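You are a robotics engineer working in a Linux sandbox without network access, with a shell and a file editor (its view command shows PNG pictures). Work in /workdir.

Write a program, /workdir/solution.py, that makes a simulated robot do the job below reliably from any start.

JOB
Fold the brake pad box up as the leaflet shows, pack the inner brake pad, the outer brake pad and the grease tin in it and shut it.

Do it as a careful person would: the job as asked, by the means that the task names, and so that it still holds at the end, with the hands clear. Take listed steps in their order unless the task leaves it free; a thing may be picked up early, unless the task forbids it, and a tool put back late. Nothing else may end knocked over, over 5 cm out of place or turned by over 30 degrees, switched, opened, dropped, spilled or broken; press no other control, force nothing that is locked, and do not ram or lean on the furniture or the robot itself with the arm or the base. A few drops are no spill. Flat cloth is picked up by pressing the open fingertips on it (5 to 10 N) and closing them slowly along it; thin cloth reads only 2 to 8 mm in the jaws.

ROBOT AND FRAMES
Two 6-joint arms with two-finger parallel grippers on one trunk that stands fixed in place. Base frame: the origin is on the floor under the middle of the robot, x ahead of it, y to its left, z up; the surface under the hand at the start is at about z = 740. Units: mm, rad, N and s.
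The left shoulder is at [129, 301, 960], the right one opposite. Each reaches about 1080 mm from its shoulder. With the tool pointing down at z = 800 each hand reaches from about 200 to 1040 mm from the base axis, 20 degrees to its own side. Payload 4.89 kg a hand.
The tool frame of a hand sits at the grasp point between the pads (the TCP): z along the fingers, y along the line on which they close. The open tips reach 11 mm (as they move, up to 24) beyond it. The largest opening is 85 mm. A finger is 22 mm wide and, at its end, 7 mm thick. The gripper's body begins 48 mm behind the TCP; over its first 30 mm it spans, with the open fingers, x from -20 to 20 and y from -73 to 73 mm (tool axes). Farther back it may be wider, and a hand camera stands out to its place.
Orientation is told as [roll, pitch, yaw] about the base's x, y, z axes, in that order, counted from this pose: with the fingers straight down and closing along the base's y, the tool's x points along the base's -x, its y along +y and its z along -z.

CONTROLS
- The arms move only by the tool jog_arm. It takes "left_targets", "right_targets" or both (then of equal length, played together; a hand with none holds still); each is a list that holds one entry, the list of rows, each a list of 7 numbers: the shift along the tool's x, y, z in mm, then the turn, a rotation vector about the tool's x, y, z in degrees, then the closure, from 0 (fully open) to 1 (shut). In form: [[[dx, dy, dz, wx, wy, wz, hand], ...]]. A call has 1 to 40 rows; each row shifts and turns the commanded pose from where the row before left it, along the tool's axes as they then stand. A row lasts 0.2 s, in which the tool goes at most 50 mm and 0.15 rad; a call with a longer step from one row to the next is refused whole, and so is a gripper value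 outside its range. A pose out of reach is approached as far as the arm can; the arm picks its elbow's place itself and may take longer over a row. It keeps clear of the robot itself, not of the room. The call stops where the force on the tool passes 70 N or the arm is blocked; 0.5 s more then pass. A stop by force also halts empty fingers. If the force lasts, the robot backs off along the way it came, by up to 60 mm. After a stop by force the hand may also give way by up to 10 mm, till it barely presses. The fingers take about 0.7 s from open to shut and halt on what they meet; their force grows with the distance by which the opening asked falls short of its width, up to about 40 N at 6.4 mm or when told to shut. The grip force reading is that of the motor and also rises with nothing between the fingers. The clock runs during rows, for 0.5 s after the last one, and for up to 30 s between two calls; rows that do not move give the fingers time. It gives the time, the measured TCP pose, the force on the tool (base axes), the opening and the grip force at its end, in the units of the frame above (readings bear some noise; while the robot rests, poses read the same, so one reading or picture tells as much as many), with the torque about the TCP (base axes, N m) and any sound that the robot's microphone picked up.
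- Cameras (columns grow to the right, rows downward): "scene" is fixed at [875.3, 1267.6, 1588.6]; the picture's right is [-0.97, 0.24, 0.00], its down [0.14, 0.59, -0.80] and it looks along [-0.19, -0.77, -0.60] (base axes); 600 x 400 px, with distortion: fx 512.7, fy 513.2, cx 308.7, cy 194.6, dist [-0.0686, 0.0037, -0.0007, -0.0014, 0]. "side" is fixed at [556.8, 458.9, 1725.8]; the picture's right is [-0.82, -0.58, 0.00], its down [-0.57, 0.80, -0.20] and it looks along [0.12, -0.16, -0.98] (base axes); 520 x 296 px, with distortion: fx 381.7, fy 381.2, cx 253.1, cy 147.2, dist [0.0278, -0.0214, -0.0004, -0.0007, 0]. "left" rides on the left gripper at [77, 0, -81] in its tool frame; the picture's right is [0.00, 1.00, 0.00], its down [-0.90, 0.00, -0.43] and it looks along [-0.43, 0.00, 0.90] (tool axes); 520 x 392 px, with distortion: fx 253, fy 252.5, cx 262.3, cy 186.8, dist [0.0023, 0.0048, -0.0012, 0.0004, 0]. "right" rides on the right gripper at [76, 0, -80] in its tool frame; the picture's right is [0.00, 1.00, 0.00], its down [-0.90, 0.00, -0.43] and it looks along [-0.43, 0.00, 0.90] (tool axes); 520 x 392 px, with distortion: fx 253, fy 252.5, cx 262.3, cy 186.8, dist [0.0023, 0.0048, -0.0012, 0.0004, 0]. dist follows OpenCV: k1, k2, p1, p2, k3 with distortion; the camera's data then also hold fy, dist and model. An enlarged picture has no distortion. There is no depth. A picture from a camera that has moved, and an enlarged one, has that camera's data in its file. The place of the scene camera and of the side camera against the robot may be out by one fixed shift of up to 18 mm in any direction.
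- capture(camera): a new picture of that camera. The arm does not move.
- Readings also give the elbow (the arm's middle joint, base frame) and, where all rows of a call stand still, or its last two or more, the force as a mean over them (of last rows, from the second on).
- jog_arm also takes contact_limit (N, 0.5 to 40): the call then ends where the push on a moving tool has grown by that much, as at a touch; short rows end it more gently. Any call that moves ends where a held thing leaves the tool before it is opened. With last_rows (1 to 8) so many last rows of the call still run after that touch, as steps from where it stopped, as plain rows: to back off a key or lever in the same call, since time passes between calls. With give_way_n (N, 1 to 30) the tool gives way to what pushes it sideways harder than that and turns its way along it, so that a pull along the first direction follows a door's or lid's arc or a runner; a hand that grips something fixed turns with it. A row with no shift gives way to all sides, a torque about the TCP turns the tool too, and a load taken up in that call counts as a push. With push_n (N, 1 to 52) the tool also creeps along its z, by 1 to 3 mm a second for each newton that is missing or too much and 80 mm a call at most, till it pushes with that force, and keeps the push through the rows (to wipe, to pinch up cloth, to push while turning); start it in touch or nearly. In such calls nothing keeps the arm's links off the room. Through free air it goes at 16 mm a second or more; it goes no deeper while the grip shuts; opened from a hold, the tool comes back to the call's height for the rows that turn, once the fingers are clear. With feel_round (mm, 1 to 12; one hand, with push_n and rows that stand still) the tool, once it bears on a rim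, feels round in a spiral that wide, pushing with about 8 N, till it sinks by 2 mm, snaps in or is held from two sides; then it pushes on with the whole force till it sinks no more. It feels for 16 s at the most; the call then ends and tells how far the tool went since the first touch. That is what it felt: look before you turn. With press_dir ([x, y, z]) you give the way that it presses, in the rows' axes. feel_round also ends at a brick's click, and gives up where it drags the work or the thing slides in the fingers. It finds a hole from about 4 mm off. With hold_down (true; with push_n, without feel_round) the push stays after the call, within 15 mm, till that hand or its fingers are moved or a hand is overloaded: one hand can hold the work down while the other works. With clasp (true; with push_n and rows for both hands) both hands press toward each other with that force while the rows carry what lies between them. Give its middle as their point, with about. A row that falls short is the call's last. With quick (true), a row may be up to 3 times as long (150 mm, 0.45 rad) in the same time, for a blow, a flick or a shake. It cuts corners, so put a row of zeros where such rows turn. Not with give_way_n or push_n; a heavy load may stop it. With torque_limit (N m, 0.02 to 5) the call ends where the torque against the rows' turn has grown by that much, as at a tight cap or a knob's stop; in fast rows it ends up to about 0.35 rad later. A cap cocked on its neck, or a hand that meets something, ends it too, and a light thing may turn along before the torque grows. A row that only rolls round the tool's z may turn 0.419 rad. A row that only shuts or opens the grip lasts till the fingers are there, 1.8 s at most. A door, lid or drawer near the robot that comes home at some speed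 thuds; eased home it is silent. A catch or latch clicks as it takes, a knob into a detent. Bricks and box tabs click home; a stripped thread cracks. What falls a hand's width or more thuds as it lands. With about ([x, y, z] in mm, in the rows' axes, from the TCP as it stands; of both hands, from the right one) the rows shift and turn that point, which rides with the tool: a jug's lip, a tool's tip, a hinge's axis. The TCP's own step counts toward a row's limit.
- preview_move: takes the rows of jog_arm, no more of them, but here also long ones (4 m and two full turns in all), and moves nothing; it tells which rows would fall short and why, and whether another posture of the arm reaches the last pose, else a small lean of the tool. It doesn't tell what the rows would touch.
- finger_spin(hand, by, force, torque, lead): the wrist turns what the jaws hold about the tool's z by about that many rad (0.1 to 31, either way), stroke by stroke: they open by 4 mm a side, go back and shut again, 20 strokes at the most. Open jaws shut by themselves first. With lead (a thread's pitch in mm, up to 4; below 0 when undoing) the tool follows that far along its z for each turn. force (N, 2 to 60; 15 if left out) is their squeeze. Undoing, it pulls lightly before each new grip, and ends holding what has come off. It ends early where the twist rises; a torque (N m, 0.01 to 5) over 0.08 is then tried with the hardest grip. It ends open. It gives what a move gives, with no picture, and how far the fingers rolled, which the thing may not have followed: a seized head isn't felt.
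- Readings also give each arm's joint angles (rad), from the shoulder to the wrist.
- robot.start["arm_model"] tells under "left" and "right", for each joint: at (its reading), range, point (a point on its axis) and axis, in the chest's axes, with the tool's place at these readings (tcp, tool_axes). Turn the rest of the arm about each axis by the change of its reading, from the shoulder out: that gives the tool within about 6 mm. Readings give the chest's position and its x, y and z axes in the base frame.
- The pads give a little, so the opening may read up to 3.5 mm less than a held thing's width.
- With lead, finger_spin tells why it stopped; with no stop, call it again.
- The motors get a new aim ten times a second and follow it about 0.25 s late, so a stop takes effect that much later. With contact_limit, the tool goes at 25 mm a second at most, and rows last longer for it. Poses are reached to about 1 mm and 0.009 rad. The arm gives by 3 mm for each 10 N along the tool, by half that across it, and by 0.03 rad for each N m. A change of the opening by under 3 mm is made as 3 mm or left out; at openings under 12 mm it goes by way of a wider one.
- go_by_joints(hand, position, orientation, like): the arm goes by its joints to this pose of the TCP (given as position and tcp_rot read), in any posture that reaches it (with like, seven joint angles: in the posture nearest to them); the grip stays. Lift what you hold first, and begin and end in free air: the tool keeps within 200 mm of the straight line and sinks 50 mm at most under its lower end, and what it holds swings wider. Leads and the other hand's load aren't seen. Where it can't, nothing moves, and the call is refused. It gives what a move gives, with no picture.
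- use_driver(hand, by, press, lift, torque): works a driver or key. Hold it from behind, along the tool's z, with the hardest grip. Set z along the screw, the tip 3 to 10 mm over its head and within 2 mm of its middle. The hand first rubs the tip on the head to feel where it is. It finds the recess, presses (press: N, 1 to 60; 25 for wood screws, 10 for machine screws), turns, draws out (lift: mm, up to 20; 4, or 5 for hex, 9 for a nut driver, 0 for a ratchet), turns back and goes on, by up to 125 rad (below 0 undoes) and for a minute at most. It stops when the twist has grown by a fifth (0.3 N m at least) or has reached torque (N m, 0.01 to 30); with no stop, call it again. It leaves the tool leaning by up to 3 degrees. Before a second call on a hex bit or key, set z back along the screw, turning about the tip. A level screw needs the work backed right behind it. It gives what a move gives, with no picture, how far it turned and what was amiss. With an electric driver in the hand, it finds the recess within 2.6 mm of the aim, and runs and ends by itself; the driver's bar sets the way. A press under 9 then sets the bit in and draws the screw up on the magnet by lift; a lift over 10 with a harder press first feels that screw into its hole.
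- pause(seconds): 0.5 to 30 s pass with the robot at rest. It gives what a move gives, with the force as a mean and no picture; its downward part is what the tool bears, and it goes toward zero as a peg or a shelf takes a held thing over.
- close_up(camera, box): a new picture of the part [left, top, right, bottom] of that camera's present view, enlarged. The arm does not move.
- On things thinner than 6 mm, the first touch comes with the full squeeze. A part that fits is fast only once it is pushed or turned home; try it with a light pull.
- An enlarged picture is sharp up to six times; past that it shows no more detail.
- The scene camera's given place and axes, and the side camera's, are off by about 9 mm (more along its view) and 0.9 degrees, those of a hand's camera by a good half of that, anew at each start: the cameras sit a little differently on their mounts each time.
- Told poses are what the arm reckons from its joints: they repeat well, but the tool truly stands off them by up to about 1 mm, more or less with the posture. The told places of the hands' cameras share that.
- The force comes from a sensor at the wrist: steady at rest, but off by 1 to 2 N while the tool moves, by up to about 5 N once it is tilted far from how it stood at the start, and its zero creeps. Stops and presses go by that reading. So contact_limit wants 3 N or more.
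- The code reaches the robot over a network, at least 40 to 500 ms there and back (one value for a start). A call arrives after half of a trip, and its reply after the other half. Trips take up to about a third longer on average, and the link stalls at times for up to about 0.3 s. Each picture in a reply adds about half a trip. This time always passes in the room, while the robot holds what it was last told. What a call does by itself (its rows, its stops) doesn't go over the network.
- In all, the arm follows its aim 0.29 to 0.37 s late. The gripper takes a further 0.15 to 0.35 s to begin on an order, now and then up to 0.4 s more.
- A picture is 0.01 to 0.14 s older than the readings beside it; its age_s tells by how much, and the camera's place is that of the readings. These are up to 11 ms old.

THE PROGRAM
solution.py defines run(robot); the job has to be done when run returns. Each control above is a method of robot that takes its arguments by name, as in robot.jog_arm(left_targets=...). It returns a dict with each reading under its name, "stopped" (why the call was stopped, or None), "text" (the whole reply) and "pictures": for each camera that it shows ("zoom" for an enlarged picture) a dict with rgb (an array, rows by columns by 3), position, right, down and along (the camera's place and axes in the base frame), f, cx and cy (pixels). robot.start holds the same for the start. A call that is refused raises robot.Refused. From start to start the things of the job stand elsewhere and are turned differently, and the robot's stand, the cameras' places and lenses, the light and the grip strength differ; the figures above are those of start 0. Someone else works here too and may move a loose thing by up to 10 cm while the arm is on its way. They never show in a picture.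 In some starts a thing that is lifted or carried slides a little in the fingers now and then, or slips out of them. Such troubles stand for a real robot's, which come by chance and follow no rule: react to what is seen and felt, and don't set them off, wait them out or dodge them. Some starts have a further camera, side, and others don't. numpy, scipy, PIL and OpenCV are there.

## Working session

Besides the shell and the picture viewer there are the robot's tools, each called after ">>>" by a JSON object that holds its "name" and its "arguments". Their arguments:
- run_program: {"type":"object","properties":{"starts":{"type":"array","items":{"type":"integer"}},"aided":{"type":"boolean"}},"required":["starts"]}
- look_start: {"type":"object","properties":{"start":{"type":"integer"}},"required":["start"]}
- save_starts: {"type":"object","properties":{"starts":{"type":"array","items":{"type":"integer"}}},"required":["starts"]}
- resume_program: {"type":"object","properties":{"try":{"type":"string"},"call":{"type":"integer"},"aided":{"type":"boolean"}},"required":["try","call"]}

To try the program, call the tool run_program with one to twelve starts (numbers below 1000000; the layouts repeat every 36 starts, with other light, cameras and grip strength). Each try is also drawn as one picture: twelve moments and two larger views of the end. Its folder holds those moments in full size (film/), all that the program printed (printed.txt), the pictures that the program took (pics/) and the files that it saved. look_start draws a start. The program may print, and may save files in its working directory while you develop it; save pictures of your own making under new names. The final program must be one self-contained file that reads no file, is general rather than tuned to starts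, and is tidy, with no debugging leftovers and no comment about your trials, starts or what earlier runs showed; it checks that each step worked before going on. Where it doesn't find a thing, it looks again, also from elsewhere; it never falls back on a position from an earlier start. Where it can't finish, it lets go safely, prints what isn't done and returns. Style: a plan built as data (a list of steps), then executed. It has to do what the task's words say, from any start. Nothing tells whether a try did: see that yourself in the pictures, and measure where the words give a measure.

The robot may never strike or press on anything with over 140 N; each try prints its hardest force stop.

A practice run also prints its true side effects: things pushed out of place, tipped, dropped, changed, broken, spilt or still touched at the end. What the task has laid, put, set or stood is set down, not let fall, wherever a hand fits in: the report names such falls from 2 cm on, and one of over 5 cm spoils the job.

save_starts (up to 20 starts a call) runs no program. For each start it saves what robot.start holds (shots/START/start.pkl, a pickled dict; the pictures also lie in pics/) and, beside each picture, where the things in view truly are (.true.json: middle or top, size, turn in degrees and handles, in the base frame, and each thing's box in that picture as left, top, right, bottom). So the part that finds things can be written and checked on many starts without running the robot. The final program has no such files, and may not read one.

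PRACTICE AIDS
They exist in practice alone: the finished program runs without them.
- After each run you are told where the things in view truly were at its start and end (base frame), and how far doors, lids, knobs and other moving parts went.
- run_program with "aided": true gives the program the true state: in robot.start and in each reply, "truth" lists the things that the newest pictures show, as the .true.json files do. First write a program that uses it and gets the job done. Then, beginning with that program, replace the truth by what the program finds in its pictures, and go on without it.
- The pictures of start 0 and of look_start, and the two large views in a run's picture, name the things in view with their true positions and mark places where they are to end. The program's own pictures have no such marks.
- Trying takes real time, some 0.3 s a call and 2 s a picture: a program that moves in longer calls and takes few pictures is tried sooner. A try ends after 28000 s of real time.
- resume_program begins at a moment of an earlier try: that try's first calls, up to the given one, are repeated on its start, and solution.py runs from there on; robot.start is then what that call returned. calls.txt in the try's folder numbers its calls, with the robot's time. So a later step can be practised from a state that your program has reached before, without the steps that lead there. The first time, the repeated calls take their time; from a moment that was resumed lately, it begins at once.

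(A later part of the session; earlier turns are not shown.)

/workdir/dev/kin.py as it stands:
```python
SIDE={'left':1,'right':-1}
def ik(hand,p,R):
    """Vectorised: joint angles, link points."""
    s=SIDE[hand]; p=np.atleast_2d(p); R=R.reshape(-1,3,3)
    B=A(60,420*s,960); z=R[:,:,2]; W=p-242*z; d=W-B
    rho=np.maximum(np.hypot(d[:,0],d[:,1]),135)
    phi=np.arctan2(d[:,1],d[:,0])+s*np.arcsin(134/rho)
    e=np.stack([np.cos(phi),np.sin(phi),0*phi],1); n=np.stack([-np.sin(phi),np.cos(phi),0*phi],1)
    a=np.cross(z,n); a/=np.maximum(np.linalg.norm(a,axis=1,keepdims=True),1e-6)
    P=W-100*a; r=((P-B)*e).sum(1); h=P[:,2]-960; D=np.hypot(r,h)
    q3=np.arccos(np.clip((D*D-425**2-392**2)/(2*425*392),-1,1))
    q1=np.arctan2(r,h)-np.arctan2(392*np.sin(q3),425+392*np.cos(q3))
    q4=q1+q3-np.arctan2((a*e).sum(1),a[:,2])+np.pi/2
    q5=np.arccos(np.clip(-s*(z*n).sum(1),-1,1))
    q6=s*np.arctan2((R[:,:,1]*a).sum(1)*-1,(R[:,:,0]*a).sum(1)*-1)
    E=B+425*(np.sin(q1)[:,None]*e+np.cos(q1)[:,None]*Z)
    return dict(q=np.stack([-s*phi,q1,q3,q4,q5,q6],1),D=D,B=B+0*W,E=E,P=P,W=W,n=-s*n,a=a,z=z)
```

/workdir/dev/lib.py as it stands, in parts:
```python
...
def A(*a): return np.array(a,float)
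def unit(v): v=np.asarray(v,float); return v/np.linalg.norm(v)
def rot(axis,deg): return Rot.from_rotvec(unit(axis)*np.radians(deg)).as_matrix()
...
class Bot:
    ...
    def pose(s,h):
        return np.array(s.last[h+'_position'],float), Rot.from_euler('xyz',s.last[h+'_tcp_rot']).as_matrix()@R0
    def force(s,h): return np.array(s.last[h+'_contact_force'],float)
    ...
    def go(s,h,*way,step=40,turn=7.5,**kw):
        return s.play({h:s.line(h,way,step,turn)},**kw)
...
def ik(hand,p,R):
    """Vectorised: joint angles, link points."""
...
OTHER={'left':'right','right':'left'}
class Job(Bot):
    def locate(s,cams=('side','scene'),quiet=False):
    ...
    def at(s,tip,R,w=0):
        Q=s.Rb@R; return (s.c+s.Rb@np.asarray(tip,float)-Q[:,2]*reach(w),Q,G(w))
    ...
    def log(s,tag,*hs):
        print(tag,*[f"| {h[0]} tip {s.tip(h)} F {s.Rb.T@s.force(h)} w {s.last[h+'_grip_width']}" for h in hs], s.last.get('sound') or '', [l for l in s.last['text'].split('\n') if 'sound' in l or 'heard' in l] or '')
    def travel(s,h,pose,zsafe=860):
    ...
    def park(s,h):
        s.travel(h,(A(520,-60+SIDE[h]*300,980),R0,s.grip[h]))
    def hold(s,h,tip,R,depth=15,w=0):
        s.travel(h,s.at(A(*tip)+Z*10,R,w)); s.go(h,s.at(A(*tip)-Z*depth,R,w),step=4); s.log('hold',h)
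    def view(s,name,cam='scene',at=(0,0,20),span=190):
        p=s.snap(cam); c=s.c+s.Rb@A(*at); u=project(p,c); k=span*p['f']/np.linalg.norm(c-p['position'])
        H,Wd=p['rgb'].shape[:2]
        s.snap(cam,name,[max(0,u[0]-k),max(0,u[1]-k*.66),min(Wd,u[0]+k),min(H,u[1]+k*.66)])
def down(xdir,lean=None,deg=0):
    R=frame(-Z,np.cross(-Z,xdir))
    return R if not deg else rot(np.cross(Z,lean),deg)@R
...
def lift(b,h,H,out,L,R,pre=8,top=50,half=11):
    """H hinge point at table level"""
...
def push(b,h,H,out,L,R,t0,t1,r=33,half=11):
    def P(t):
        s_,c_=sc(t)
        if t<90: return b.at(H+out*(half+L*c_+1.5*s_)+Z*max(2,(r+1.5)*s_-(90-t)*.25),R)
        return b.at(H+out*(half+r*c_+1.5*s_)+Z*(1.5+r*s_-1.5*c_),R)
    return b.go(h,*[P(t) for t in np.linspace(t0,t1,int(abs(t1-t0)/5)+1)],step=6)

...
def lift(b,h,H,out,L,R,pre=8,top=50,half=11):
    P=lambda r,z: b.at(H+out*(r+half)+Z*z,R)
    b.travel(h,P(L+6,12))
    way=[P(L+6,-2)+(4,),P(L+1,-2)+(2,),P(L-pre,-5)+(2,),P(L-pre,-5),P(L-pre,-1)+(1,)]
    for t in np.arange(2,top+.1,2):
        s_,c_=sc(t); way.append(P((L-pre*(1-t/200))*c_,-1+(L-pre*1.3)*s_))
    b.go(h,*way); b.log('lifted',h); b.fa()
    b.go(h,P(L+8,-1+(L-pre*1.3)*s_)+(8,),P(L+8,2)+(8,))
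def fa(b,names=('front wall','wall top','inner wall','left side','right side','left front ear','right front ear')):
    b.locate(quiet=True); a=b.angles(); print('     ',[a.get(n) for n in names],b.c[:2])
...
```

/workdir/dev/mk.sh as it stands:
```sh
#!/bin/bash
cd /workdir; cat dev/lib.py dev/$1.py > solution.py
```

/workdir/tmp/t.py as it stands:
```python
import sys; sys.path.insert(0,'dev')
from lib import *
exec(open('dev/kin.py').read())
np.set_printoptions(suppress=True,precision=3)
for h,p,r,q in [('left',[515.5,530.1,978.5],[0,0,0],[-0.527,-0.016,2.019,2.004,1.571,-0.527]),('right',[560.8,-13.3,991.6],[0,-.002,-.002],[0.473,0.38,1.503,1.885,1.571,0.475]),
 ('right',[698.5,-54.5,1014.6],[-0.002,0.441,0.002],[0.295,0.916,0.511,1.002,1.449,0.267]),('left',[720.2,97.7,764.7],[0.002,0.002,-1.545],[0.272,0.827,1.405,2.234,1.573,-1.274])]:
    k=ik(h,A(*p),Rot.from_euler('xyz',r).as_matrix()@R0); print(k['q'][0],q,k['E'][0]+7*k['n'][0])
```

>>> {"name": "resume_program", "arguments": {"try": "032_start23", "call": 116, "aided": true}}

```text
start 23: the program ran to its end; ended at 330 s after 25 calls; force stops 0; side effects: none; picture: runs/033_start23/film.png
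truly, at the start (base frame, mm): brake pad box middle [624.0, -117.0, 741.0], turned 91.0 degrees; inner brake pad middle [1053.0, -308.0, 749.0], turned -116.0 degrees; brake pad box inside top [622.0, -117.0, 743.0], turned 91.0 degrees; outer brake pad middle [889.0, -267.0, 749.0], turned -6.0 degrees; grease tin middle [752.0, -313.0, 749.0], turned -32.0 degrees; box leaflet middle [718.0, -519.0, 873.0], turned -178.0 degrees; brake pad box right back ear middle [527.0, -6.0, 741.0], turned to 0.0 degrees (shut 90.0, open 0.0); brake pad box right side middle [622.0, -4.0, 741.0], turned to 0.0 degrees (shut 90.0, open 0.0); brake pad box right lid wing middle [433.0, -17.0, 741.0], turned to 0.0 degrees (shut 90.0, open 0.0); brake pad box back wall middle [528.0, -119.0, 741.0], turned to -0.0 degrees (shut 90.0, open 0.0); brake pad box right front ear middle [720.0, -3.0, 741.0], turned to -0.0 degrees (shut 90.0, open 0.0); brake pad box lid middle [438.0, -120.0, 741.0], turned to 0.0 degrees (shut 90.0, open 0.0); brake pad box front wall middle [720.0, -116.0, 741.0], turned to -0.0 degrees (shut 90.0, open 0.0); brake pad box left back ear middle [531.0, -231.0, 741.0], turned to 0.0 degrees (shut 90.0, open 0.0); brake pad box wall top middle [745.0, -115.0, 741.0], turned to -0.0 degrees (shut 90.0, open 0.0); brake pad box left side middle [626.0, -230.0, 741.0], turned to 0.0 degrees (shut 90.0, open 0.0)
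truly, at the end (base frame, mm): brake pad box middle [628.0, -116.0, 742.0], turned 92.0 degrees; inner brake pad middle [1053.0, -308.0, 749.0], turned -116.0 degrees; brake pad box inside top [626.0, -116.0, 743.0], turned 92.0 degrees; outer brake pad middle [889.0, -267.0, 749.0], turned -6.0 degrees; grease tin middle [752.0, -313.0, 749.0], turned -32.0 degrees; brake pad box left back ear middle [558.0, -185.0, 762.0], turned to 86.4 degrees (shut 90.0, open 0.0); brake pad box left lid wing middle [443.0, -227.0, 742.0], turned to -0.0 degrees (shut 90.0, open 0.0); brake pad box left side middle [631.0, -207.0, 763.0], turned to 91.7 degrees (shut 90.0, open 0.0); box leaflet middle [718.0, -519.0, 873.0], turned -178.0 degrees; brake pad box left front ear middle [701.0, -177.0, 762.0], turned to 89.6 degrees (shut 90.0, open 0.0); brake pad box back wall middle [532.0, -120.0, 742.0], turned to -0.2 degrees (shut 90.0, open 0.0); brake pad box lid middle [441.0, -124.0, 742.0], turned to 0.1 degrees (shut 90.0, open 0.0); brake pad box right side middle [624.0, -25.0, 763.0], turned to 91.1 degrees (shut 90.0, open 0.0); brake pad box wall top middle [699.0, -113.0, 785.0], turned to 90.6 degrees (shut 90.0, open 0.0); brake pad box right lid wing middle [434.0, -21.0, 742.0], turned to 0.0 degrees (shut 90.0, open 0.0); brake pad box right back ear middle [553.0, -52.0, 762.0], turned to 86.7 degrees (shut 90.0, open 0.0)
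truly, parts that move: brake pad box right back ear turns from 90 (shut) to 0 (open) degrees: 0 at the start, 0 to 86.8 on the way, 86.7 at the end; brake pad box right side turns from 90 (shut) to 0 (open) degrees: 0 at the start, 0 to 92.1 on the way, 91.1 at the end; brake pad box right lid wing turns from 90 (shut) to 0 (open) degrees: 0 at the start, 0 to 0 on the way, 0 at the end; brake pad box back wall turns from 90 (shut) to 0 (open) degrees: -0 at the start, -0.7 to 0.3 on the way, -0.2 at the end; brake pad box right front ear turns from 90 (shut) to 0 (open) degrees: -0 at the start, -0 to 89.9 on the way, 89.6 at the end; brake pad box lid turns from 90 (shut) to 0 (open) degrees: 0 at the start, -0.3 to 0.1 on the way, 0.1 at the end; brake pad box front wall turns from 90 (shut) to 0 (open) degrees: -0 at the start, -0 to 90.5 on the way, 89.3 at the end; brake pad box left back ear turns from 90 (shut) to 0 (open) degrees: 0 at the start, 0 to 86.6 on the way, 86.4 at the end
cmd restored
    box [ 627.  -116.3] 92.2 tilt 0 {'L back ear': 86, 'L side': 92, 'L front ear': 90, 'R side': 91, 'wall top': 83, 'R back ear': 87}
top 44 | r tip [  1.3 -70.2  46.7] F [ 0.2 -0.2  0.4] w 0.0  
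[]
      [89.4, 82.9, 96.1, 91.7, 91.1, 89.6, 89.6] [ 627.  -116.2]
top 40 | r tip [  1.2 -70.4  46.3] F [-0.5  1.4  8.3] w 0.0  
[]
      [89.4, 82.9, 96.1, 91.7, 91.1, 89.6, 89.6] [ 627.  -116.2]
top 36 | r tip [  1.1 -70.7  45.7] F [ 0.1  2.3 16.1] w 0.0  
[]
      [89.3, 86.4, 92.6, 91.7, 91.1, 89.6, 89.6] [ 627.2 -116. ]
top 32 | r tip [  1.3 -72.   45.2] F [-1.5  2.6 21.6] w 0.0  
[]
      [89.3, 90.5, 88.5, 91.7, 91.1, 89.6, 89.6] [ 627.8 -116. ]
t: 315.8
left_position: [519.8, 240.2, 980.9]
left_tcp_rot: [0.004, 0.0, -0.004]
left_contact_force: [0.4, -0.2, -0.8]
left_ft_torque: [0.02, 0.05, 0.02]
left_grip_width: 0.0
left_grasp_force: 19.9
left_joint angles: [0.099, 0.044, 0.0, 1.951, 1.997, 1.574, 0.098]
left_elbow: [78.0, 411.1, 1384.9]
right_position: [698.9, -112.0, 809.4]
right_tcp_rot: [0.002, 0.007, -3.098]
right_contact_force: [-2.5, -1.6, 21.6]
right_ft_torque: [-0.08, 0.09, 0.02]
right_grip_width: 0.0
right_grasp_force: 14.8
right_joint angles: [0.26, 0.716, 0.0, 1.484, 2.204, 1.574, -2.923]
right_elbow: [327.0, -341.9, 1281.0]
right joints allow a turn about the tool's z of: [5.934, 0.0]
chest position: [-0.5, -0.1, 959.9]
chest axes: [[1.0, 0.0, 0.0005], [0.0, 1.0, 0.0], [-0.0005, 0.0, 1.0]] ['stopped', 'text', 't', 'left_position', 'left_tcp_rot', 'left_contact_force', 'left_ft_torque', 'left_grip_width', 'left_grasp_force', 'left_joint angles', 'left_elbow', 'right_position', 'right_tcp_rot', 'right_contact_force', 'right_ft_torque', 'right_grip_width', 'right_grasp_force', 'right_joint angles', 'right_elbow', "right joints allow a turn about the tool's z of", 'chest position', 'chest axes', 'truth', 'pictures']
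      [89.3, 90.6, 88.5, 91.7, 91.1, 89.6, 89.6] [ 627.8 -116. ]
      [None, 90.6, None, 91.7, 91.1, 89.6, None] [ 627.7 -116.1]
```

```bash
cd /workdir; ls runs/033_start23 runs/033_start23/pics | head -60; grep -il -E "click|sound|heard|thud" -r runs/*/calls.txt runs/*/printed.txt; head -20 runs/033_start23/calls.txt | cut -c1-300
```

```text
runs/033_start23:
calls.txt
cmdlog.pkl
film
film.png
pics
printed.txt
solution.py
v0.pkl
v0.png
w0.pkl
w0.png

runs/033_start23/pics:
151_side.json
151_side.png
152_scene.json
152_scene.png
153_scene.json
153_scene.png
154_zoom.json
154_zoom.png
157_side.json
157_side.png
158_scene.json
158_scene.png
160_side.json
160_side.png
161_scene.json
161_scene.png
163_side.json
163_side.png
164_scene.json
164_scene.png
166_side.json
166_side.png
167_scene.json
167_scene.png
169_side.json
169_side.png
170_scene.json
170_scene.png
172_right.json
172_right.png
174_side.json
174_side.png
175_scene.json
175_scene.png
1 0.2 s capture
2 0.6 s capture
3 2.9 s jog_arm
4 7.8 s jog_arm
5 10.1 s jog_arm
6 15.9 s jog_arm
7 24.8 s jog_arm
8 26.1 s jog_arm
9 26.4 s capture
10 26.9 s capture
11 29.3 s jog_arm
12 37.4 s jog_arm
13 44.2 s pause
14 49.7 s jog_arm
15 51.5 s jog_arm
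16 53.8 s jog_arm
17 56.9 s jog_arm
18 59.2 s jog_arm
19 62.0 s jog_arm
20 70.9 s jog_arm
```

View /workdir/runs/033_start23/w0.png

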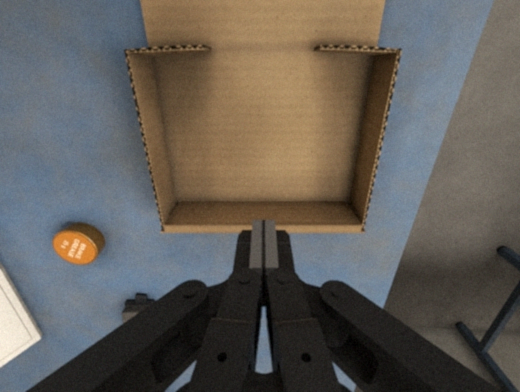

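```bash
cd /workdir
tail -8 runs/033_start23/calls.txt
cat >> dev/lib.py <<'E'
LID=('left lid wing','right lid wing','lid flap','lid','back wall','left side','right side','left back ear','right back ear')
def crease(b,h,H,out,L,dwell=6,press=6):
    R=down(out)
    lift(b,h,H,out,L,R,pre=7); b.fa(LID)
    push(b,h,H,out,L,R,10,150,r=L-9); b.log('over',h); b.fa(LID)
    b.go(h,b.at(H-out*(L-14)+Z*14,R),b.at(H-out*(L-14)+Z*(6-press),R),step=3); b.log('flat',h); b.fa(LID)
    b.r.pause(seconds=dwell)
    b.go(h,b.at(H-out*(L-14)+Z*14,R),b.at(H+out*0+Z*30,R),b.at(H+out*25+Z*40,R),step=8); b.fa(LID)
E
cat > dev/e16.py <<'E'
def run(robot):
    b=Job(robot); b.locate()
    hand={1:'left',-1:'right'}
    for s in (-1,1):
        h=hand[s]; o=OTHER[h]
        b.hold(o,(-s*35,190,3),down(-s*X,-s*X,15))
        crease(b,h,A(s*87,200,0),s*X,34.5)
        b.travel(h,b.at((s*170,190,100),down(s*X))); b.travel(o,b.at((-s*170,190,100),down(-s*X)))
    b.hold('left',(30,170,3),down(X,unit(A(1,-1,0)),20))
    crease(b,'right',A(0,255,0),Y,35)
    b.park('right'); b.park('left'); b.fa(LID); b.view('v0',at=(0,100,20),span=230)
E
dev/mk.sh e16
```

```text
134 318.1 s jog_arm
135 318.4 s capture
136 318.9 s capture
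137 325.1 s jog_arm
138 325.4 s capture
139 328.8 s jog_arm
140 329.2 s capture
141 329.8 s capture
```

>>> {"name": "resume_program", "arguments": {"try": "033_start23", "call": 139, "aided": true}}

```text
start 23: the program ran to its end; ended at 488 s after 72 calls; force stops 0; side effects: none; picture: runs/034_start23/film.png
truly, at the start (base frame, mm): brake pad box middle [624.0, -117.0, 741.0], turned 91.0 degrees; inner brake pad middle [1053.0, -308.0, 749.0], turned -116.0 degrees; brake pad box inside top [622.0, -117.0, 743.0], turned 91.0 degrees; outer brake pad middle [889.0, -267.0, 749.0], turned -6.0 degrees; grease tin middle [752.0, -313.0, 749.0], turned -32.0 degrees; box leaflet middle [718.0, -519.0, 873.0], turned -178.0 degrees; brake pad box right back ear middle [527.0, -6.0, 741.0], turned to 0.0 degrees (shut 90.0, open 0.0); brake pad box right side middle [622.0, -4.0, 741.0], turned to 0.0 degrees (shut 90.0, open 0.0); brake pad box right lid wing middle [433.0, -17.0, 741.0], turned to 0.0 degrees (shut 90.0, open 0.0); brake pad box back wall middle [528.0, -119.0, 741.0], turned to -0.0 degrees (shut 90.0, open 0.0); brake pad box right front ear middle [720.0, -3.0, 741.0], turned to -0.0 degrees (shut 90.0, open 0.0); brake pad box lid middle [438.0, -120.0, 741.0], turned to 0.0 degrees (shut 90.0, open 0.0); brake pad box front wall middle [720.0, -116.0, 741.0], turned to -0.0 degrees (shut 90.0, open 0.0); brake pad box left back ear middle [531.0, -231.0, 741.0], turned to 0.0 degrees (shut 90.0, open 0.0); brake pad box wall top middle [745.0, -115.0, 741.0], turned to -0.0 degrees (shut 90.0, open 0.0); brake pad box left side middle [626.0, -230.0, 741.0], turned to 0.0 degrees (shut 90.0, open 0.0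)
truly, at the end (base frame, mm): brake pad box middle [631.0, -116.0, 742.0], turned 92.0 degrees; inner brake pad middle [1053.0, -308.0, 749.0], turned -116.0 degrees; brake pad box inside top [629.0, -116.0, 743.0], turned 92.0 degrees; outer brake pad middle [889.0, -267.0, 749.0], turned -6.0 degrees; grease tin middle [752.0, -313.0, 749.0], turned -32.0 degrees; brake pad box left lid wing middle [445.0, -207.0, 757.0], turned to 102.6 degrees (shut 90.0, open 0.0); brake pad box left back ear middle [561.0, -186.0, 762.0], turned to 86.3 degrees (shut 90.0, open 0.0); brake pad box left side middle [635.0, -207.0, 763.0], turned to 91.6 degrees (shut 90.0, open 0.0); box leaflet middle [718.0, -519.0, 873.0], turned -178.0 degrees; brake pad box back wall middle [535.0, -120.0, 742.0], turned to -0.2 degrees (shut 90.0, open 0.0); brake pad box lid middle [445.0, -124.0, 741.0], turned to 0.1 degrees (shut 90.0, open 0.0); brake pad box right side middle [627.0, -25.0, 763.0], turned to 91.1 degrees (shut 90.0, open 0.0); brake pad box wall top middle [702.0, -113.0, 785.0], turned to 90.5 degrees (shut 90.0, open 0.0); brake pad box right back ear middle [556.0, -52.0, 763.0], turned to 86.5 degrees (shut 90.0, open 0.0); brake pad box right lid wing middle [438.0, -41.0, 757.0], turned to 102.6 degrees (shut 90.0, open 0.0); brake pad box lid flap middle [359.0, -128.0, 742.0], turned to 0.2 degrees (shut 90.0, open 0.0)
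truly, parts that move: brake pad box right back ear turns from 90 (shut) to 0 (open) degrees: 0 at the start, 0 to 86.7 on the way, 86.5 at the end; brake pad box right side turns from 90 (shut) to 0 (open) degrees: 0 at the start, 0 to 91.1 on the way, 91.1 at the end; brake pad box right lid wing turns from 90 (shut) to 0 (open) degrees: 0 at the start, 0 to 172 on the way, 102.6 at the end; brake pad box back wall turns from 90 (shut) to 0 (open) degrees: -0 at the start, -0.7 to -0 on the way, -0.2 at the end; brake pad box right front ear turns from 90 (shut) to 0 (open) degrees: -0 at the start, -0 to -0 on the way, -0 at the end; brake pad box lid turns from 90 (shut) to 0 (open) degrees: 0 at the start, 0 to 0.2 on the way, 0.1 at the end; brake pad box front wall turns from 90 (shut) to 0 (open) degrees: -0 at the start, -0 to 89.4 on the way, 89.3 at the end; brake pad box left back ear turns from 90 (shut) to 0 (open) degrees: 0 at the start, 0 to 86.4 on the way, 86.3 at the end
cmd restored
    box [ 627.7 -116.1] 92.1 tilt 0 {'L back ear': 86, 'L side': 92, 'R side': 91, 'wall top': 91, 'R back ear': 87}
hold | l tip [ 34.6 190.6   4.5] F [ 5.7  7.9 37.7] w 0.0  
lifted | r tip [-117.   199.9   21.5] F [ 0.1 -0.2 -0.4] w 0.0  
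      [None, 90.6, 88.5, 91.7, 91.1, None, None] [ 628.2 -115.3]
      [6.9, 0.5, 0.2, 0.1, -0.1, 91.7, 91.1, 86.4, 86.6] [ 628.2 -115.6]
over | r tip [-76.4 199.9  19.5] F [-1.2 -1.6  3.7] w 0.0  
      [142.6, 0.5, 0.3, 0.1, -0.1, 91.7, 91.1, 86.4, 86.6] [ 628.2 -115.3]
flat | r tip [-65.5 199.8   6.8] F [ 2.8 -0.1 10.6] w 0.0  
      [172.0, 0.5, 0.3, 0.1, -0.1, 91.7, 91.1, 86.4, 86.6] [ 628.2 -115.6]
      [102.6, 0.5, 0.3, 0.1, -0.1, 91.7, 91.1, 86.4, 86.6] [ 628.2 -115.6]
hold | r tip [-35.2 190.3   4.6] F [-0.   7.8 39.9] w 0.0  
lifted | l tip [122.8 200.4  22.2] F [20.   1.5  8.4] w 0.0  
      [None, 90.5, 88.5, 91.7, 91.1, None, None] [ 629.  -116.3]
      [102.6, 17.7, 0.3, 0.2, -0.2, 91.7, 91.1, 86.4, 86.6] [ 629.  -116.3]
over | l tip [ 77.4 200.5  18.4] F [ 2.8 -0.5  2.9] w 0.0  
      [102.6, 141.9, 0.3, 0.2, -0.2, 91.7, 91.1, 86.4, 86.6] [ 629.  -116.3]
flat | l tip [ 65.5 200.7   6.4] F [-0.5  1.7 11.3] w 0.0  
      [102.6, 172.0, 0.3, 0.2, -0.2, 91.7, 91.1, 86.4, 86.6] [ 629.  -116.3]
      [102.6, 102.7, 0.4, 0.2, -0.2, 91.7, 91.1, 86.3, 86.6] [ 629.  -116.3]
hold | l tip [ 30.2 170.1   4.5] F [ 5.7  9.1 38.4] w 0.0  
lifted | r tip [ -0.2 285.9  21.8] F [ 0.2 -0.  -0.1] w 0.0  
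      [None, 90.5, 88.5, 91.7, 91.1, None, None] [ 631.  -116.3]
      [102.6, 102.6, 0.2, 0.2, -0.2, 91.7, 91.1, 86.3, 86.6] [ 631.  -116.3]
over | r tip [ -0.1 244.6  18.7] F [ 0.5 -0.   0.3] w 0.0  
      [102.6, 102.6, 0.2, 0.2, -0.2, 91.6, 91.1, 86.3, 86.6] [ 631.  -116.3]
flat | r tip [  0.3 234.5   3.5] F [ 0.3 -0.2  0.7] w 0.0  
      [102.6, 102.6, 0.2, 0.2, -0.2, 91.6, 91.1, 86.3, 86.6] [ 631.  -116.3]
      [102.6, 102.6, 0.2, 0.2, -0.2, 91.6, 91.1, 86.3, 86.5] [ 631.  -116.5]
      [102.6, 102.6, 0.2, 0.1, -0.2, 91.6, 91.1, 86.3, 86.5] [ 631.  -116.3]
```

```bash
cd /workdir; tail -3 runs/034_start23/calls.txt
cat > dev/e17.py <<'E'
def run(robot):
    b=Job(robot); b.locate()
    b.hold('left',(30,170,3),down(X,unit(A(1,-1,0)),20),depth=18); b.fa(LID)
    h='right'; R=down(Y); H=A(0,255,0); L=34.6; out=Y
    P=lambda r,z: b.at(H+out*(r+11)+Z*z,R)
    def lg(t):
        b.log(t,h); print('      tilt',np.degrees(Rot.from_matrix(b.Rb.T@b.pose(h)[1]@b.cmd[h][1].T@b.Rb).as_rotvec()),'T',b.Rb.T@A(*b.last[h+'_ft_torque'])*100)
    b.travel(h,P(L+6,12)); lg('above')
    b.go(h,P(L+6,-2),step=4); lg('down')
    for r,z in ((L+1,-2),(L-2,-3),(L-4.5,-4),(L-7,-5),(L-7,-3),(L-7,-1),(L-7,1),(L-7.5,4),(L-8,8)):
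        b.go(h,P(r,z),step=4); lg(f'{r-L:.1f} {z}'); b.fa(('lid flap',))
E
dev/mk.sh e17
```

```text
209 486.4 s capture
210 486.9 s capture
211 487.5 s close_up
```

>>> {"name": "resume_program", "arguments": {"try": "034_start23", "call": 205, "aided": true}}

```text
start 23: the program ran to its end; ended at 484 s after 4 calls; force stops 1, the hardest at 80 N; side effects: pad box lid is still touched; picture: runs/035_start23/film.png
truly, at the start (base frame, mm): brake pad box middle [624.0, -117.0, 741.0], turned 91.0 degrees; inner brake pad middle [1053.0, -308.0, 749.0], turned -116.0 degrees; brake pad box inside top [622.0, -117.0, 743.0], turned 91.0 degrees; outer brake pad middle [889.0, -267.0, 749.0], turned -6.0 degrees; grease tin middle [752.0, -313.0, 749.0], turned -32.0 degrees; box leaflet middle [718.0, -519.0, 873.0], turned -178.0 degrees; brake pad box right back ear middle [527.0, -6.0, 741.0], turned to 0.0 degrees (shut 90.0, open 0.0); brake pad box right side middle [622.0, -4.0, 741.0], turned to 0.0 degrees (shut 90.0, open 0.0); brake pad box right lid wing middle [433.0, -17.0, 741.0], turned to 0.0 degrees (shut 90.0, open 0.0); brake pad box back wall middle [528.0, -119.0, 741.0], turned to -0.0 degrees (shut 90.0, open 0.0); brake pad box right front ear middle [720.0, -3.0, 741.0], turned to -0.0 degrees (shut 90.0, open 0.0); brake pad box lid middle [438.0, -120.0, 741.0], turned to 0.0 degrees (shut 90.0, open 0.0); brake pad box front wall middle [720.0, -116.0, 741.0], turned to -0.0 degrees (shut 90.0, open 0.0); brake pad box left back ear middle [531.0, -231.0, 741.0], turned to 0.0 degrees (shut 90.0, open 0.0); brake pad box wall top middle [745.0, -115.0, 741.0], turned to -0.0 degrees (shut 90.0, open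 0.0); brake pad box left side middle [626.0, -230.0, 741.0], turned to 0.0 degrees (shut 90.0, open 0.0)
truly, at the end (base frame, mm): brake pad box middle [632.0, -116.0, 742.0], turned 92.0 degrees; inner brake pad middle [1053.0, -308.0, 749.0], turned -116.0 degrees; brake pad box inside top [631.0, -116.0, 743.0], turned 92.0 degrees; outer brake pad middle [889.0, -267.0, 749.0], turned -6.0 degrees; grease tin middle [752.0, -313.0, 749.0], turned -32.0 degrees; brake pad box lid middle [446.0, -124.0, 741.0], turned to 0.2 degrees (shut 90.0, open 0.0); brake pad box right lid wing middle [440.0, -41.0, 757.0], turned to 102.6 degrees (shut 90.0, open 0.0); brake pad box lid flap middle [360.0, -128.0, 742.0], turned to 0.4 degrees (shut 90.0, open 0.0); brake pad box back wall middle [537.0, -120.0, 742.0], turned to -0.2 degrees (shut 90.0, open 0.0); brake pad box right back ear middle [557.0, -53.0, 763.0], turned to 86.5 degrees (shut 90.0, open 0.0); brake pad box left lid wing middle [447.0, -208.0, 757.0], turned to 102.6 degrees (shut 90.0, open 0.0); brake pad box left back ear middle [563.0, -186.0, 762.0], turned to 86.3 degrees (shut 90.0, open 0.0); brake pad box right side middle [629.0, -25.0, 763.0], turned to 91.1 degrees (shut 90.0, open 0.0); brake pad box left side middle [636.0, -207.0, 763.0], turned to 91.6 degrees (shut 90.0, open 0.0); brake pad box inner wall middle [700.0, -114.0, 763.0], turned to 88.6 degrees (shut 90.0, open 0.0); brake pad box wall top middle [703.0, -113.0, 785.0], turned to 90.5 degrees (shut 90.0, open 0.0)
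truly, parts that move: brake pad box right back ear turns from 90 (shut) to 0 (open) degrees: 0 at the start, 0 to 86.7 on the way, 86.5 at the end; brake pad box right side turns from 90 (shut) to 0 (open) degrees: 0 at the start, 0 to 91.1 on the way, 91.1 at the end; brake pad box right lid wing turns from 90 (shut) to 0 (open) degrees: 0 at the start, 0 to 172 on the way, 102.6 at the end; brake pad box back wall turns from 90 (shut) to 0 (open) degrees: -0 at the start, -0.2 to -0 on the way, -0.2 at the end; brake pad box right front ear turns from 90 (shut) to 0 (open) degrees: -0 at the start, -0 to -0 on the way, -0 at the end; brake pad box lid turns from 90 (shut) to 0 (open) degrees: 0 at the start, 0 to 0.2 on the way, 0.2 at the end; brake pad box front wall turns from 90 (shut) to 0 (open) degrees: -0 at the start, -0 to -0 on the way, -0 at the end; brake pad box left back ear turns from 90 (shut) to 0 (open) degrees: 0 at the start, 0 to 86.4 on the way, 86.3 at the end
    box [ 631.  -116.5] 92.3 tilt 0 {'R lid wing': 103, 'R back ear': 86, 'L lid wing': 103, 'L back ear': 86, 'R side': 91, 'L side': 92, 'inner wall': 88, 'wall top': 90}
  stopped: stopped in row 7 (left hand): the force on the tool passed its limit at 80 N (the readings are from after the stop); the commanded pose is now the measured one {'left': (array([465.9, -87.7, 768. ]), array([0.9, 1. , 6.9]))}
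```

>>> {"name": "resume_program", "arguments": {"try": "034_start23", "call": 208, "aided": true}}

```text
start 23: the program ran to its end; ended at 520 s after 35 calls; force stops 0; side effects: pad box lid is still touched; pad box flap is still touched; picture: runs/036_start23/film.png
truly, at the start (base frame, mm): brake pad box middle [624.0, -117.0, 741.0], turned 91.0 degrees; inner brake pad middle [1053.0, -308.0, 749.0], turned -116.0 degrees; brake pad box inside top [622.0, -117.0, 743.0], turned 91.0 degrees; outer brake pad middle [889.0, -267.0, 749.0], turned -6.0 degrees; grease tin middle [752.0, -313.0, 749.0], turned -32.0 degrees; box leaflet middle [718.0, -519.0, 873.0], turned -178.0 degrees; brake pad box right back ear middle [527.0, -6.0, 741.0], turned to 0.0 degrees (shut 90.0, open 0.0); brake pad box right side middle [622.0, -4.0, 741.0], turned to 0.0 degrees (shut 90.0, open 0.0); brake pad box right lid wing middle [433.0, -17.0, 741.0], turned to 0.0 degrees (shut 90.0, open 0.0); brake pad box back wall middle [528.0, -119.0, 741.0], turned to -0.0 degrees (shut 90.0, open 0.0); brake pad box right front ear middle [720.0, -3.0, 741.0], turned to -0.0 degrees (shut 90.0, open 0.0); brake pad box lid middle [438.0, -120.0, 741.0], turned to 0.0 degrees (shut 90.0, open 0.0); brake pad box front wall middle [720.0, -116.0, 741.0], turned to -0.0 degrees (shut 90.0, open 0.0); brake pad box left back ear middle [531.0, -231.0, 741.0], turned to 0.0 degrees (shut 90.0, open 0.0); brake pad box wall top middle [745.0, -115.0, 741.0], turned to -0.0 degrees (shut 90.0, open 0.0); brake pad box left side middle [626.0, -230.0, 741.0], turned to 0.0 degrees (shut 90.0, open 0.0)
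truly, at the end (base frame, mm): brake pad box middle [636.0, -113.0, 742.0], turned 94.0 degrees; inner brake pad middle [1053.0, -308.0, 749.0], turned -116.0 degrees; brake pad box inside top [635.0, -113.0, 743.0], turned 94.0 degrees; outer brake pad middle [889.0, -267.0, 749.0], turned -6.0 degrees; grease tin middle [752.0, -313.0, 749.0], turned -32.0 degrees; brake pad box lid flap middle [365.0, -131.0, 744.0], turned to 8.7 degrees (shut 90.0, open 0.0); brake pad box lid middle [450.0, -125.0, 741.0], turned to 0.3 degrees (shut 90.0, open 0.0); brake pad box right lid wing middle [442.0, -42.0, 757.0], turned to 102.6 degrees (shut 90.0, open 0.0); brake pad box back wall middle [541.0, -119.0, 741.0], turned to -0.3 degrees (shut 90.0, open 0.0); brake pad box right back ear middle [560.0, -51.0, 762.0], turned to 86.5 degrees (shut 90.0, open 0.0); brake pad box left lid wing middle [453.0, -209.0, 757.0], turned to 102.5 degrees (shut 90.0, open 0.0); brake pad box left back ear middle [568.0, -184.0, 762.0], turned to 86.3 degrees (shut 90.0, open 0.0); brake pad box right side middle [630.0, -22.0, 763.0], turned to 91.1 degrees (shut 90.0, open 0.0); brake pad box left side middle [642.0, -204.0, 763.0], turned to 91.6 degrees (shut 90.0, open 0.0); brake pad box wall top middle [707.0, -109.0, 785.0], turned to 90.5 degrees (shut 90.0, open 0.0); brake pad box front wall middle [710.0, -109.0, 763.0], turned to 89.3 degrees (shut 90.0, open 0.0)
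truly, parts that move: brake pad box right back ear turns from 90 (shut) to 0 (open) degrees: 0 at the start, 0 to 86.5 on the way, 86.5 at the end; brake pad box right side turns from 90 (shut) to 0 (open) degrees: 0 at the start, 0 to 91.1 on the way, 91.1 at the end; brake pad box right lid wing turns from 90 (shut) to 0 (open) degrees: 0 at the start, 0 to 102.6 on the way, 102.6 at the end; brake pad box back wall turns from 90 (shut) to 0 (open) degrees: -0 at the start, -0.3 to -0 on the way, -0.3 at the end; brake pad box right front ear turns from 90 (shut) to 0 (open) degrees: -0 at the start, -0 to -0 on the way, -0 at the end; brake pad box lid turns from 90 (shut) to 0 (open) degrees: 0 at the start, 0 to 0.3 on the way, 0.3 at the end; brake pad box front wall turns from 90 (shut) to 0 (open) degrees: -0 at the start, -0 to 89.3 on the way, 89.3 at the end; brake pad box left back ear turns from 90 (shut) to 0 (open) degrees: 0 at the start, 0 to 86.3 on the way, 86.3 at the end
    box [ 631.  -116.3] 92.2 tilt 0 {'L lid wing': 103, 'L back ear': 86, 'L side': 92, 'R side': 91, 'wall top': 90, 'R back ear': 86, 'R lid wing': 103}
hold | l tip [ 29.4 169.3   4.4] F [ 6.5 10.7 47.7] w 0.0  
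      [102.6, 102.6, 0.2, 0.3, -0.2, 91.6, 91.1, 86.3, 86.5] [ 631.  -116.2]
above | r tip [ -0.4 306.7  11.7] F [ 0.7 -0.2  0.4] w 0.0  
      tilt [-0.1  0.1 -0.1] T [ 4.5 12.8  4. ]
down | r tip [ -0.8 306.3  -0.3] F [-2.1  1.1  6.1] w 0.0  
      tilt [-0.1  0.2 -0.1] T [13.7 16.5  5. ]
1.0 -2 | r tip [ -0.8 302.2  -0.4] F [-0.5  4.1  9.2] w 0.0  
      tilt [ 0.   0.1 -0.1] T [12.7 16.5  1. ]
      [0.2] [ 631.  -116.2]
-2.0 -3 | r tip [ -0.6 300.7  -0.2] F [-1.3  8.9 13.3] w 0.0  
      tilt [ 0.1  0.2 -0.1] T [12.3  6.5  2. ]
      [0.1] [ 631.  -116.2]
-4.5 -4 | r tip [ -0.6 300.6  -0.2] F [-0.1 14.1 15. ] w 0.0  
      tilt [ 0.3  0.1 -0.1] T [17.5 12.3  3. ]
      [0.2] [ 631.  -116.2]
-7.0 -5 | r tip [ -0.7 300.5  -0.2] F [-1.2 20.9 19.6] w 0.0  
      tilt [0.6 0.2 0. ] T [29.5 10.8  1. ]
      [0.1] [ 631.  -116.2]
-7.0 -3 | r tip [ -0.7 300.4  -0.1] F [-1.  20.5 16.8] w 0.0  
      tilt [0.7 0.2 0. ] T [29.5 10.8  1. ]
      [0.1] [ 631.  -116.2]
-7.0 -1 | r tip [ -0.6 300.1  -0. ] F [-0.7 18.3 10.6] w 0.0  
      tilt [0.8 0.2 0. ] T [31.3  7.8  2. ]
      [0.2] [ 632.  -116.2]
-7.0 1 | r tip [ -1. 300.  -0.] F [-2.4 17.7  5.1] w 0.0  
      tilt [ 0.9  0.3 -0.1] T [35.5 11.6  0. ]
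      [0.2] [ 633. -116.]
-7.5 4 | r tip [ -0.8 298.7   1.1] F [ 1.6 14.6 -0.5] w 0.0  
      tilt [0.8 0.2 0.1] T [34.3  6.4  4. ]
      [2.7] [ 635.  -114.4]
-8.0 8 | r tip [ -1.1 299.    4.8] F [ 0.2 18.2 -0.9] w 0.0  
      tilt [1.2 0.2 0.2] T [45.7 11.5  1. ]
      [8.7] [ 636.  -113.4]
```

```bash
cd /workdir
cat >> dev/lib.py <<'E'
def comp(h,p,R,at=24,kp=(2000,2000,2000,500,500,500)):
    k={n:v[0] for n,v in ik(h,p,R).items()}; z=R[:,2]; T=p+z*at
    J=np.array([np.cross(a,T-o) for a,o in ((Z,k['B']),(k['n'],k['B']),(k['n'],k['E']),(k['n'],k['P']),(k['a'],k['W']),(z,k['W']))]).T
    return J@np.diag(1e-3/np.array(kp))@J.T+(.15+.03e-3*at*at)*(np.eye(3)-np.outer(z,z))+.3*np.outer(z,z)
E
cat dev/lib.py > tmp/t.py; cat >> tmp/t.py <<'E'
np.set_printoptions(precision=2)
Rb=rot(Z,92.2); c=A(631,-116.2,740)
def chk(h,tip,R,data):
    Q=Rb@R; p=c+Rb@A(*tip)-Q[:,2]*24
    C=Rb.T@comp(h,p,Q)@Rb; print(C)
    for F,e in data: print(C@A(*F),e)
chk('right',(0,300,0),down(Y),[((-1.9,21.1,19.2),(-.3,6.9,5.1)),((-3,17.9,4.7),(-.6,6.4,-.7)),((-.5,18.4,-1.3),(-.7,6.4,-2.9)),((-2,9.1,12.9),(-.2,2,3.1))])
chk('left',(30,170,3),down(X,unit(A(1,-1,0)),20),[((6.5,10.7,47.7),(-.6,-.7,19.4)),((5.7,9.1,38.4),(.2,.1,16.5))])
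chk('right',(-35,190,3),down(-X,-X,15),[((0,7.8,39.9),(-.2,.3,16.6))])
chk('left',(35,190,3),down(X,X,15),[((5.7,7.9,37.7),(-.4,.6,16.5))])
E
python3 tmp/t.py
```

```text
[[ 0.39 -0.05  0.07]
 [-0.05  0.53 -0.16]
 [ 0.07 -0.16  0.42]]
[-0.27  8.23  4.66] (-0.3, 6.9, 5.1)
[-1.63  8.86 -1.05] (-0.6, 6.4, -0.7)
[-1.13  9.96 -3.48] (-0.7, 6.4, -2.9)
[-0.23  2.88  3.87] (-0.2, 2, 3.1)
[[ 0.43 -0.02 -0.12]
 [-0.02  0.56 -0.17]
 [-0.12 -0.17  0.56]]
[-3.23 -2.46 24.06] (-0.6, -0.7, 19.4)
[-2.41 -1.72 19.22] (0.2, 0.1, 16.5)
[[ 0.39  0.03  0.02]
 [ 0.03  0.54 -0.18]
 [ 0.02 -0.18  0.45]]
[ 1.06 -2.82 16.39] (-0.2, 0.3, 16.6)
[[ 0.43 -0.02 -0.13]
 [-0.02  0.54 -0.17]
 [-0.13 -0.17  0.59]]
[-2.7 -2.1 20. ] (-0.4, 0.6, 16.5)
```

```bash
cd /workdir; cat tmp/top.py | head -60; cat shots/23/pics/*scene.true.json | head -c 2500; ls shots/23/pics
```

```text
import json,pickle,numpy as np,cv2
def project(p,P):
    d=P-p['position']; z=d@p['along']; x=d@p['right']/z; y=d@p['down']/z
    if 'dist' in p:
        k1,k2,p1,p2,k3=p['dist']; r2=x*x+y*y; f=1+k1*r2+k2*r2*r2+k3*r2**3
        x,y=x*f+2*p1*x*y+p2*(r2+2*x*x), y*f+p1*(r2+2*y*y)+2*p2*x*y
        bad=(z<=0)|(r2>2.2)
    else: bad=z<=0
    u=p['f']*x+p['cx']; v=p.get('fy',p['f'])*y+p['cy']
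    u[bad]=-100
    return u,v
if __name__=='__main__':
  ims=[]
  for s in range(36):
    st=pickle.load(open(f'shots/{s}/start.pkl','rb'))
    X,Y=np.meshgrid(np.arange(1300,0,-4.),np.arange(800,-800,-4.),indexing='ij')
    P=np.stack([X,Y,X*0+741],-1)
    out=None
    for c in ['scene','side']:
        p=st['pictures'][c]; u,v=project(p,P)
        im=cv2.remap(p['rgb'][:,:,::-1].copy(),u.astype('f4'),v.astype('f4'),cv2.INTER_LINEAR)
        out=im if out is None else np.where(out.sum(-1,keepdims=True)==0,im,out)
    out=np.ascontiguousarray(out)
    for y in (420,-420): cv2.circle(out,((800-y)//4,(1300-60)//4),920//4,(0,255,0),1)
    cv2.putText(out,str(s),(5,25),0,0.8,(0,255,255),2)
    ims.append(out)
  for k in range(2):
    L=ims[k*18:k*18+18]+[ims[0]*0]*2
    cv2.imwrite(f'tmp/top{k}.png',np.vstack([np.hstack(L[r*5:r*5+5]) for r in range(4)]))
{"time_s": 0.0, "things": [{"name": "brake pad box", "centre": [624.0, -117.0, 741.0], "size": [183.0, 148.0, 3.0], "yaw": 91.0, "tilt": 0, "foot_top_z": [740.0, 743.0], "box": [313, 182, 428, 265]}, {"name": "inner brake pad", "centre": [1053.0, -308.0, 749.0], "size": [108.0, 45.0, 18.0], "yaw": -116.0, "tilt": 0, "foot_top_z": [740.0, 758.0], "box": [128, 300, 165, 353]}, {"name": "brake pad box inside", "top": [622.0, -117.0, 743.0], "size": [156.0, 111.0], "yaw": 91.0}, {"name": "outer brake pad", "centre": [889.0, -267.0, 749.0], "size": [108.0, 45.0, 18.0], "yaw": -6.0, "tilt": 0, "foot_top_z": [740.0, 758.0], "box": [201, 252, 250, 295]}, {"name": "grease tin", "centre": [752.0, -313.0, 749.0], "size": [46.0, 46.0, 18.0], "yaw": -32.0, "tilt": 0, "foot_top_z": [740.0, 758.0], "box": [243, 205, 266, 227]}, {"name": "box leaflet", "centre": [718.0, -519.0, 873.0], "size": [420.0, 193.0, 265.0], "yaw": -178.0, "tilt":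 0, "foot_top_z": [740.0, 1005.0], "box": [61, 23, 283, 251]}, {"name": "brake pad box right back ear", "centre": [527.0, -6.0, 741.0], "handles": [[509.0, -10.0, 741.0]], "moves": "turns", "axis": [-0.02, 1.0, 0.0], "pivot": [552.0, -4.0, 741.0], "now": 0.0, "shut_open": [90.0, 0.0], "box": [429, 202, 452, 225]}, {"name": "brake pad box right side", "centre": [622.0, -4.0, 741.0], "moves": "turns", "axis": [1.0, 0.02, 0.0], "pivot": [623.0, -26.0, 741.0], "now": 0.0, "shut_open": [90.0, 0.0], "box": [395, 217, 447, 274]}, {"name": "brake pad box right lid wing", "centre": [433.0, -17.0, 741.0], "handles": [[424.0, -6.0, 741.0]], "moves": "turns", "axis": [1.0, 0.02, 0.0], "pivot": [436.0, -33.0, 741.0], "now": 0.0, "shut_open": [90.0, 0.0], "box": [436, 167, 472, 202]}, {"name": "brake pad box back wall", "centre": [528.0, -119.0, 741.0], "moves": "turns", "axis": [-0.02, 1.0, 0.0], "pivot": [550.0, -118.0, 741.0], "now": -0.0, "shut_open": [90.0, 0.0], "box": [351, 171, 437, 215]}, {"name": "brake pad box right front ear", "centre": [720.0, -3.0, 741.0], "handles": [[741.0, -6.0, 741.0]], "moves": "turns", "axis": [0.02, -1.0, 0.0], "pivot": [693.0, -2.0, 741.0], "now": -0.0, "shut_open": [90.0, 0.0], "box": [382, 264, 415, 292]}, {"name": "brake pad box lid", "centre": [438.0, -120.0, 741.0], "moves": "turns", "axis": [-0.02, 1.0, 0.0], "pivot": [507.0, -119.0, 741.0], "now": 0.0, "shut_open": [90.0, 0.0], "box": [362, 139, 461, 202]}, {"name": "brake pad box front wall", "centre": [720.0, -116.0, 741.0], "moves": "turns", "axis": [0.0000_left.json
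000_left.png
000_left.true.json
000_right.json
000_right.png
000_right.true.json
000_scene.json
000_scene.png
000_scene.true.json
000_side.json
000_side.png
000_side.true.json
```

```bash
cd /workdir; cat > tmp/lay.py <<'E'
import json,glob,numpy as np
L={}
for s in range(36):
    T={}
    for f in glob.glob(f'shots/{s}/pics/*.true.json'):
        for t in json.load(open(f))['things']: T[t['name']]=t
    L[s]=T
if __name__=='__main__':
  for s,T in L.items():
    b=T['brake pad box']; o=f"{s:2d} box {b['centre'][0]:.0f},{b['centre'][1]:4.0f} y{b['yaw']:4.0f} dR {np.hypot(b['centre'][0]-60,b['centre'][1]+420):4.0f} "
    for n in ('inner brake pad','outer brake pad','grease tin'):
        if n not in T: o+=' | ?'; continue
        c=T[n]['centre']; d=[np.hypot(c[0]-60,c[1]-y) for y in (420,-420)]; k=int(np.argmin(d))
        rad=np.degrees(np.arctan2(c[1]-(420,-420)[k],c[0]-60)); rel=(T[n]['yaw']-rad+90)%180-90
        o+=f" | {c[0]:4.0f},{c[1]:4.0f} {'LR'[k]}{d[k]:4.0f}"+(f" {rel:3.0f}" if 'pad' in n else '')+('*' if d[k]>915 else ' ')
    l=T.get('box leaflet'); o+=f" | lf {l['centre'][0]:.0f},{l['centre'][1]:.0f} {l['yaw']:.0f}" if l else ''
    print(o)
E
python3 tmp/lay.py
```

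```text
 0 box 580, 357 y 125 dR  935  |  867, 470 L 809  34  |  796, 250 L 755 -60  |  669, 193 L 650 
 1 box 713, 437 y 129 dR 1077  |  930, 314 L 876  65  |  779, 231 L 743  50  |  715, 106 L 726 
 2 box 721, 379 y 106 dR 1037  | 1062, 389 L1002 -41* |  833, 136 L 824  14  |  697,  88 L 718 
 3 box 717,  27 y -20 dR  795  | 1055, 321 L1000  88* |  957,  83 L 958  46* |  804,-213 R 772 
 4 box 597, 137 y  -7 dR  774  |  951, 353 L 894  55  |  870, 158 L 851 -64  |  806,  88 L 817 
 5 box 679,-114 y  95 dR  691  | 1067,-221 R1026 -27* |  831,-358 R 773  52  |  668,-373 R 610  | lf 727,-534 180
 6 box 650, -99 y -81 dR  672  |  996,-307 R 943  24* |  835,-263 R 791  68  |  492,-323 R 443  | lf 727,-484 180
 7 box 718, 286 y 132 dR  965  | 1065, 336 L1009 -10* |  941, 270 L 894 -20  |  790,  78 L 806 
 8 box 616, 322 y 137 dR  927  |  919, 344 L 862 -58  |  790, 199 L 763  46  |  640,  67 L 679 
 9 box 744, -22 y  86 dR  791  |  900,-346 R 843  75  |  756,-250 R 716  55  |  460,-225 R 445  | lf 617,-447 175
10 box 724, -54 y  91 dR  758  |  916,-284 R 867 -11  |  705,-301 R 656 -53  |  577,-296 R 532 
11 box 678, 478 y 100 dR 1090  |  901, 338 L 845 -62  |  825, 247 L 784 -85  |  593, 237 L 564 
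12 box 743, -85 y -94 dR  761  | 1016,-345 R 959  25* |  616,-292 R 571  33  |  763,-298 R 714  | lf 727,-484 180
13 box 845,-110 y  54 dR  844  |  810,-348 R 753 -11  |  605,-348 R 550 -36  |  471,-256 R 443  | lf 702,-527 -179
14 box 735, 261 y 114 dR  959  | 1042, 326 L 986 -81* |  716,  15 L 771  75  |  658, -99 R 679 
15 box 668, 269 y 145 dR  919  |  912, 292 L 862 -42  | 1003, 392 L 943  25* |  679, -12 R 741 
16 box 695, 360 y -56 dR 1006  |  991, 360 L 933 -74* |  868, 212 L 834 -48  |  602, 103 L 628  | lf 927,31 -135
17 box 715, 361 y 144 dR 1019  | 1007, 308 L 954  12* |  778,  76 L 796  88  |  641,  -9 R 712 
18 box 682, 307 y 142 dR  957  |  919, 407 L 859  80  |  864, 205 L 832 -24  |  803, 113 L 804 
19 box 687, 287 y 150 dR  945  | 1021, 310 L 967  30* |  902, 201 L 870  86  |  815, 119 L 813  | lf 880,-50 -134
20 box 605, 320 y -78 dR  919  |  931, 350 L 874 -63  |  726, 108 L 735  -6  |  649,  58 L 691 
21 box 781, 398 y -20 dR 1090  | 1004, 342 L 947  -8* |  782, 158 L 768   1  |  591,  -3 R 675  | lf 891,6 -135
22 box 742,-148 y 107 dR  734  |  949,-303 R 897  83  |  660,-350 R 604 -60  |  517,-377 R 459  | lf 766,-532 180
23 box 624,-117 y  91 dR  640  | 1053,-308 R 999  58* |  889,-267 R 843 -16  |  752,-313 R 700  | lf 718,-519 -178
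24 box 704, 319 y 108 dR  980  | 1034, 340 L 977 -66* |  815, 114 L 815 -83  |  659,  -2 R 730  | lf 962,-5 -135
25 box 754, 424 y -28 dR 1093  |  984, 352 L 926   0* |  600,  75 L 641 -21  |  654, 136 L 658 
26 box 746, 282 y  99 dR  982  | 1027, 551 L 976 -57* |  829, 107 L 830  50  |  680,  33 L 731 
27 box 755, -44 y  86 dR  790  |  983,-278 R 934 -24* |  766,-277 R 720  -7  |  515,-255 R 484  | lf 811,-445 177
28 box 753, -58 y 107 dR  782  |  926,-255 R 882  -3  |  763,-292 R 715 -51  |  541,-298 R 496  | lf 830,-468 -178
29 box 645, 236 y 124 dR  879  | 1085, 313 L1031  76* |  947, 267 L 900 -73  |  838, 120 L 834 
30 box 705, 416 y 119 dR 1056  |  809, 259 L 766  51  |  940, 405 L 880  42  |  734, 132 L 733 
31 box 713,-162 y  93 dR  702  |  959,-322 R 904 -37  |  774,-347 R 718 -43  |  534,-348 R 479  | lf 727,-534 180
32 box 798, 515 y 113 dR 1191  |  981, 362 L 923 -23* |  881, 279 L 833 -60  |  692, 257 L 653 
33 box 690, 229 y 125 dR  904  | 1073, 364 L1015 -78* |  893, 172 L 869 -89  |  773,  57 L 800 
34 box 720, 325 y 162 dR  995  |  944, 258 L 899 -60  |  880, 174 L 856 -15  |  693, -26 R 746 
35 box 614, 292 y -52 dR  902  | 1013, 371 L 954  73* |  565,   5 L 654 -14  |  712, 121 L 717  | lf 893,50 -134
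```

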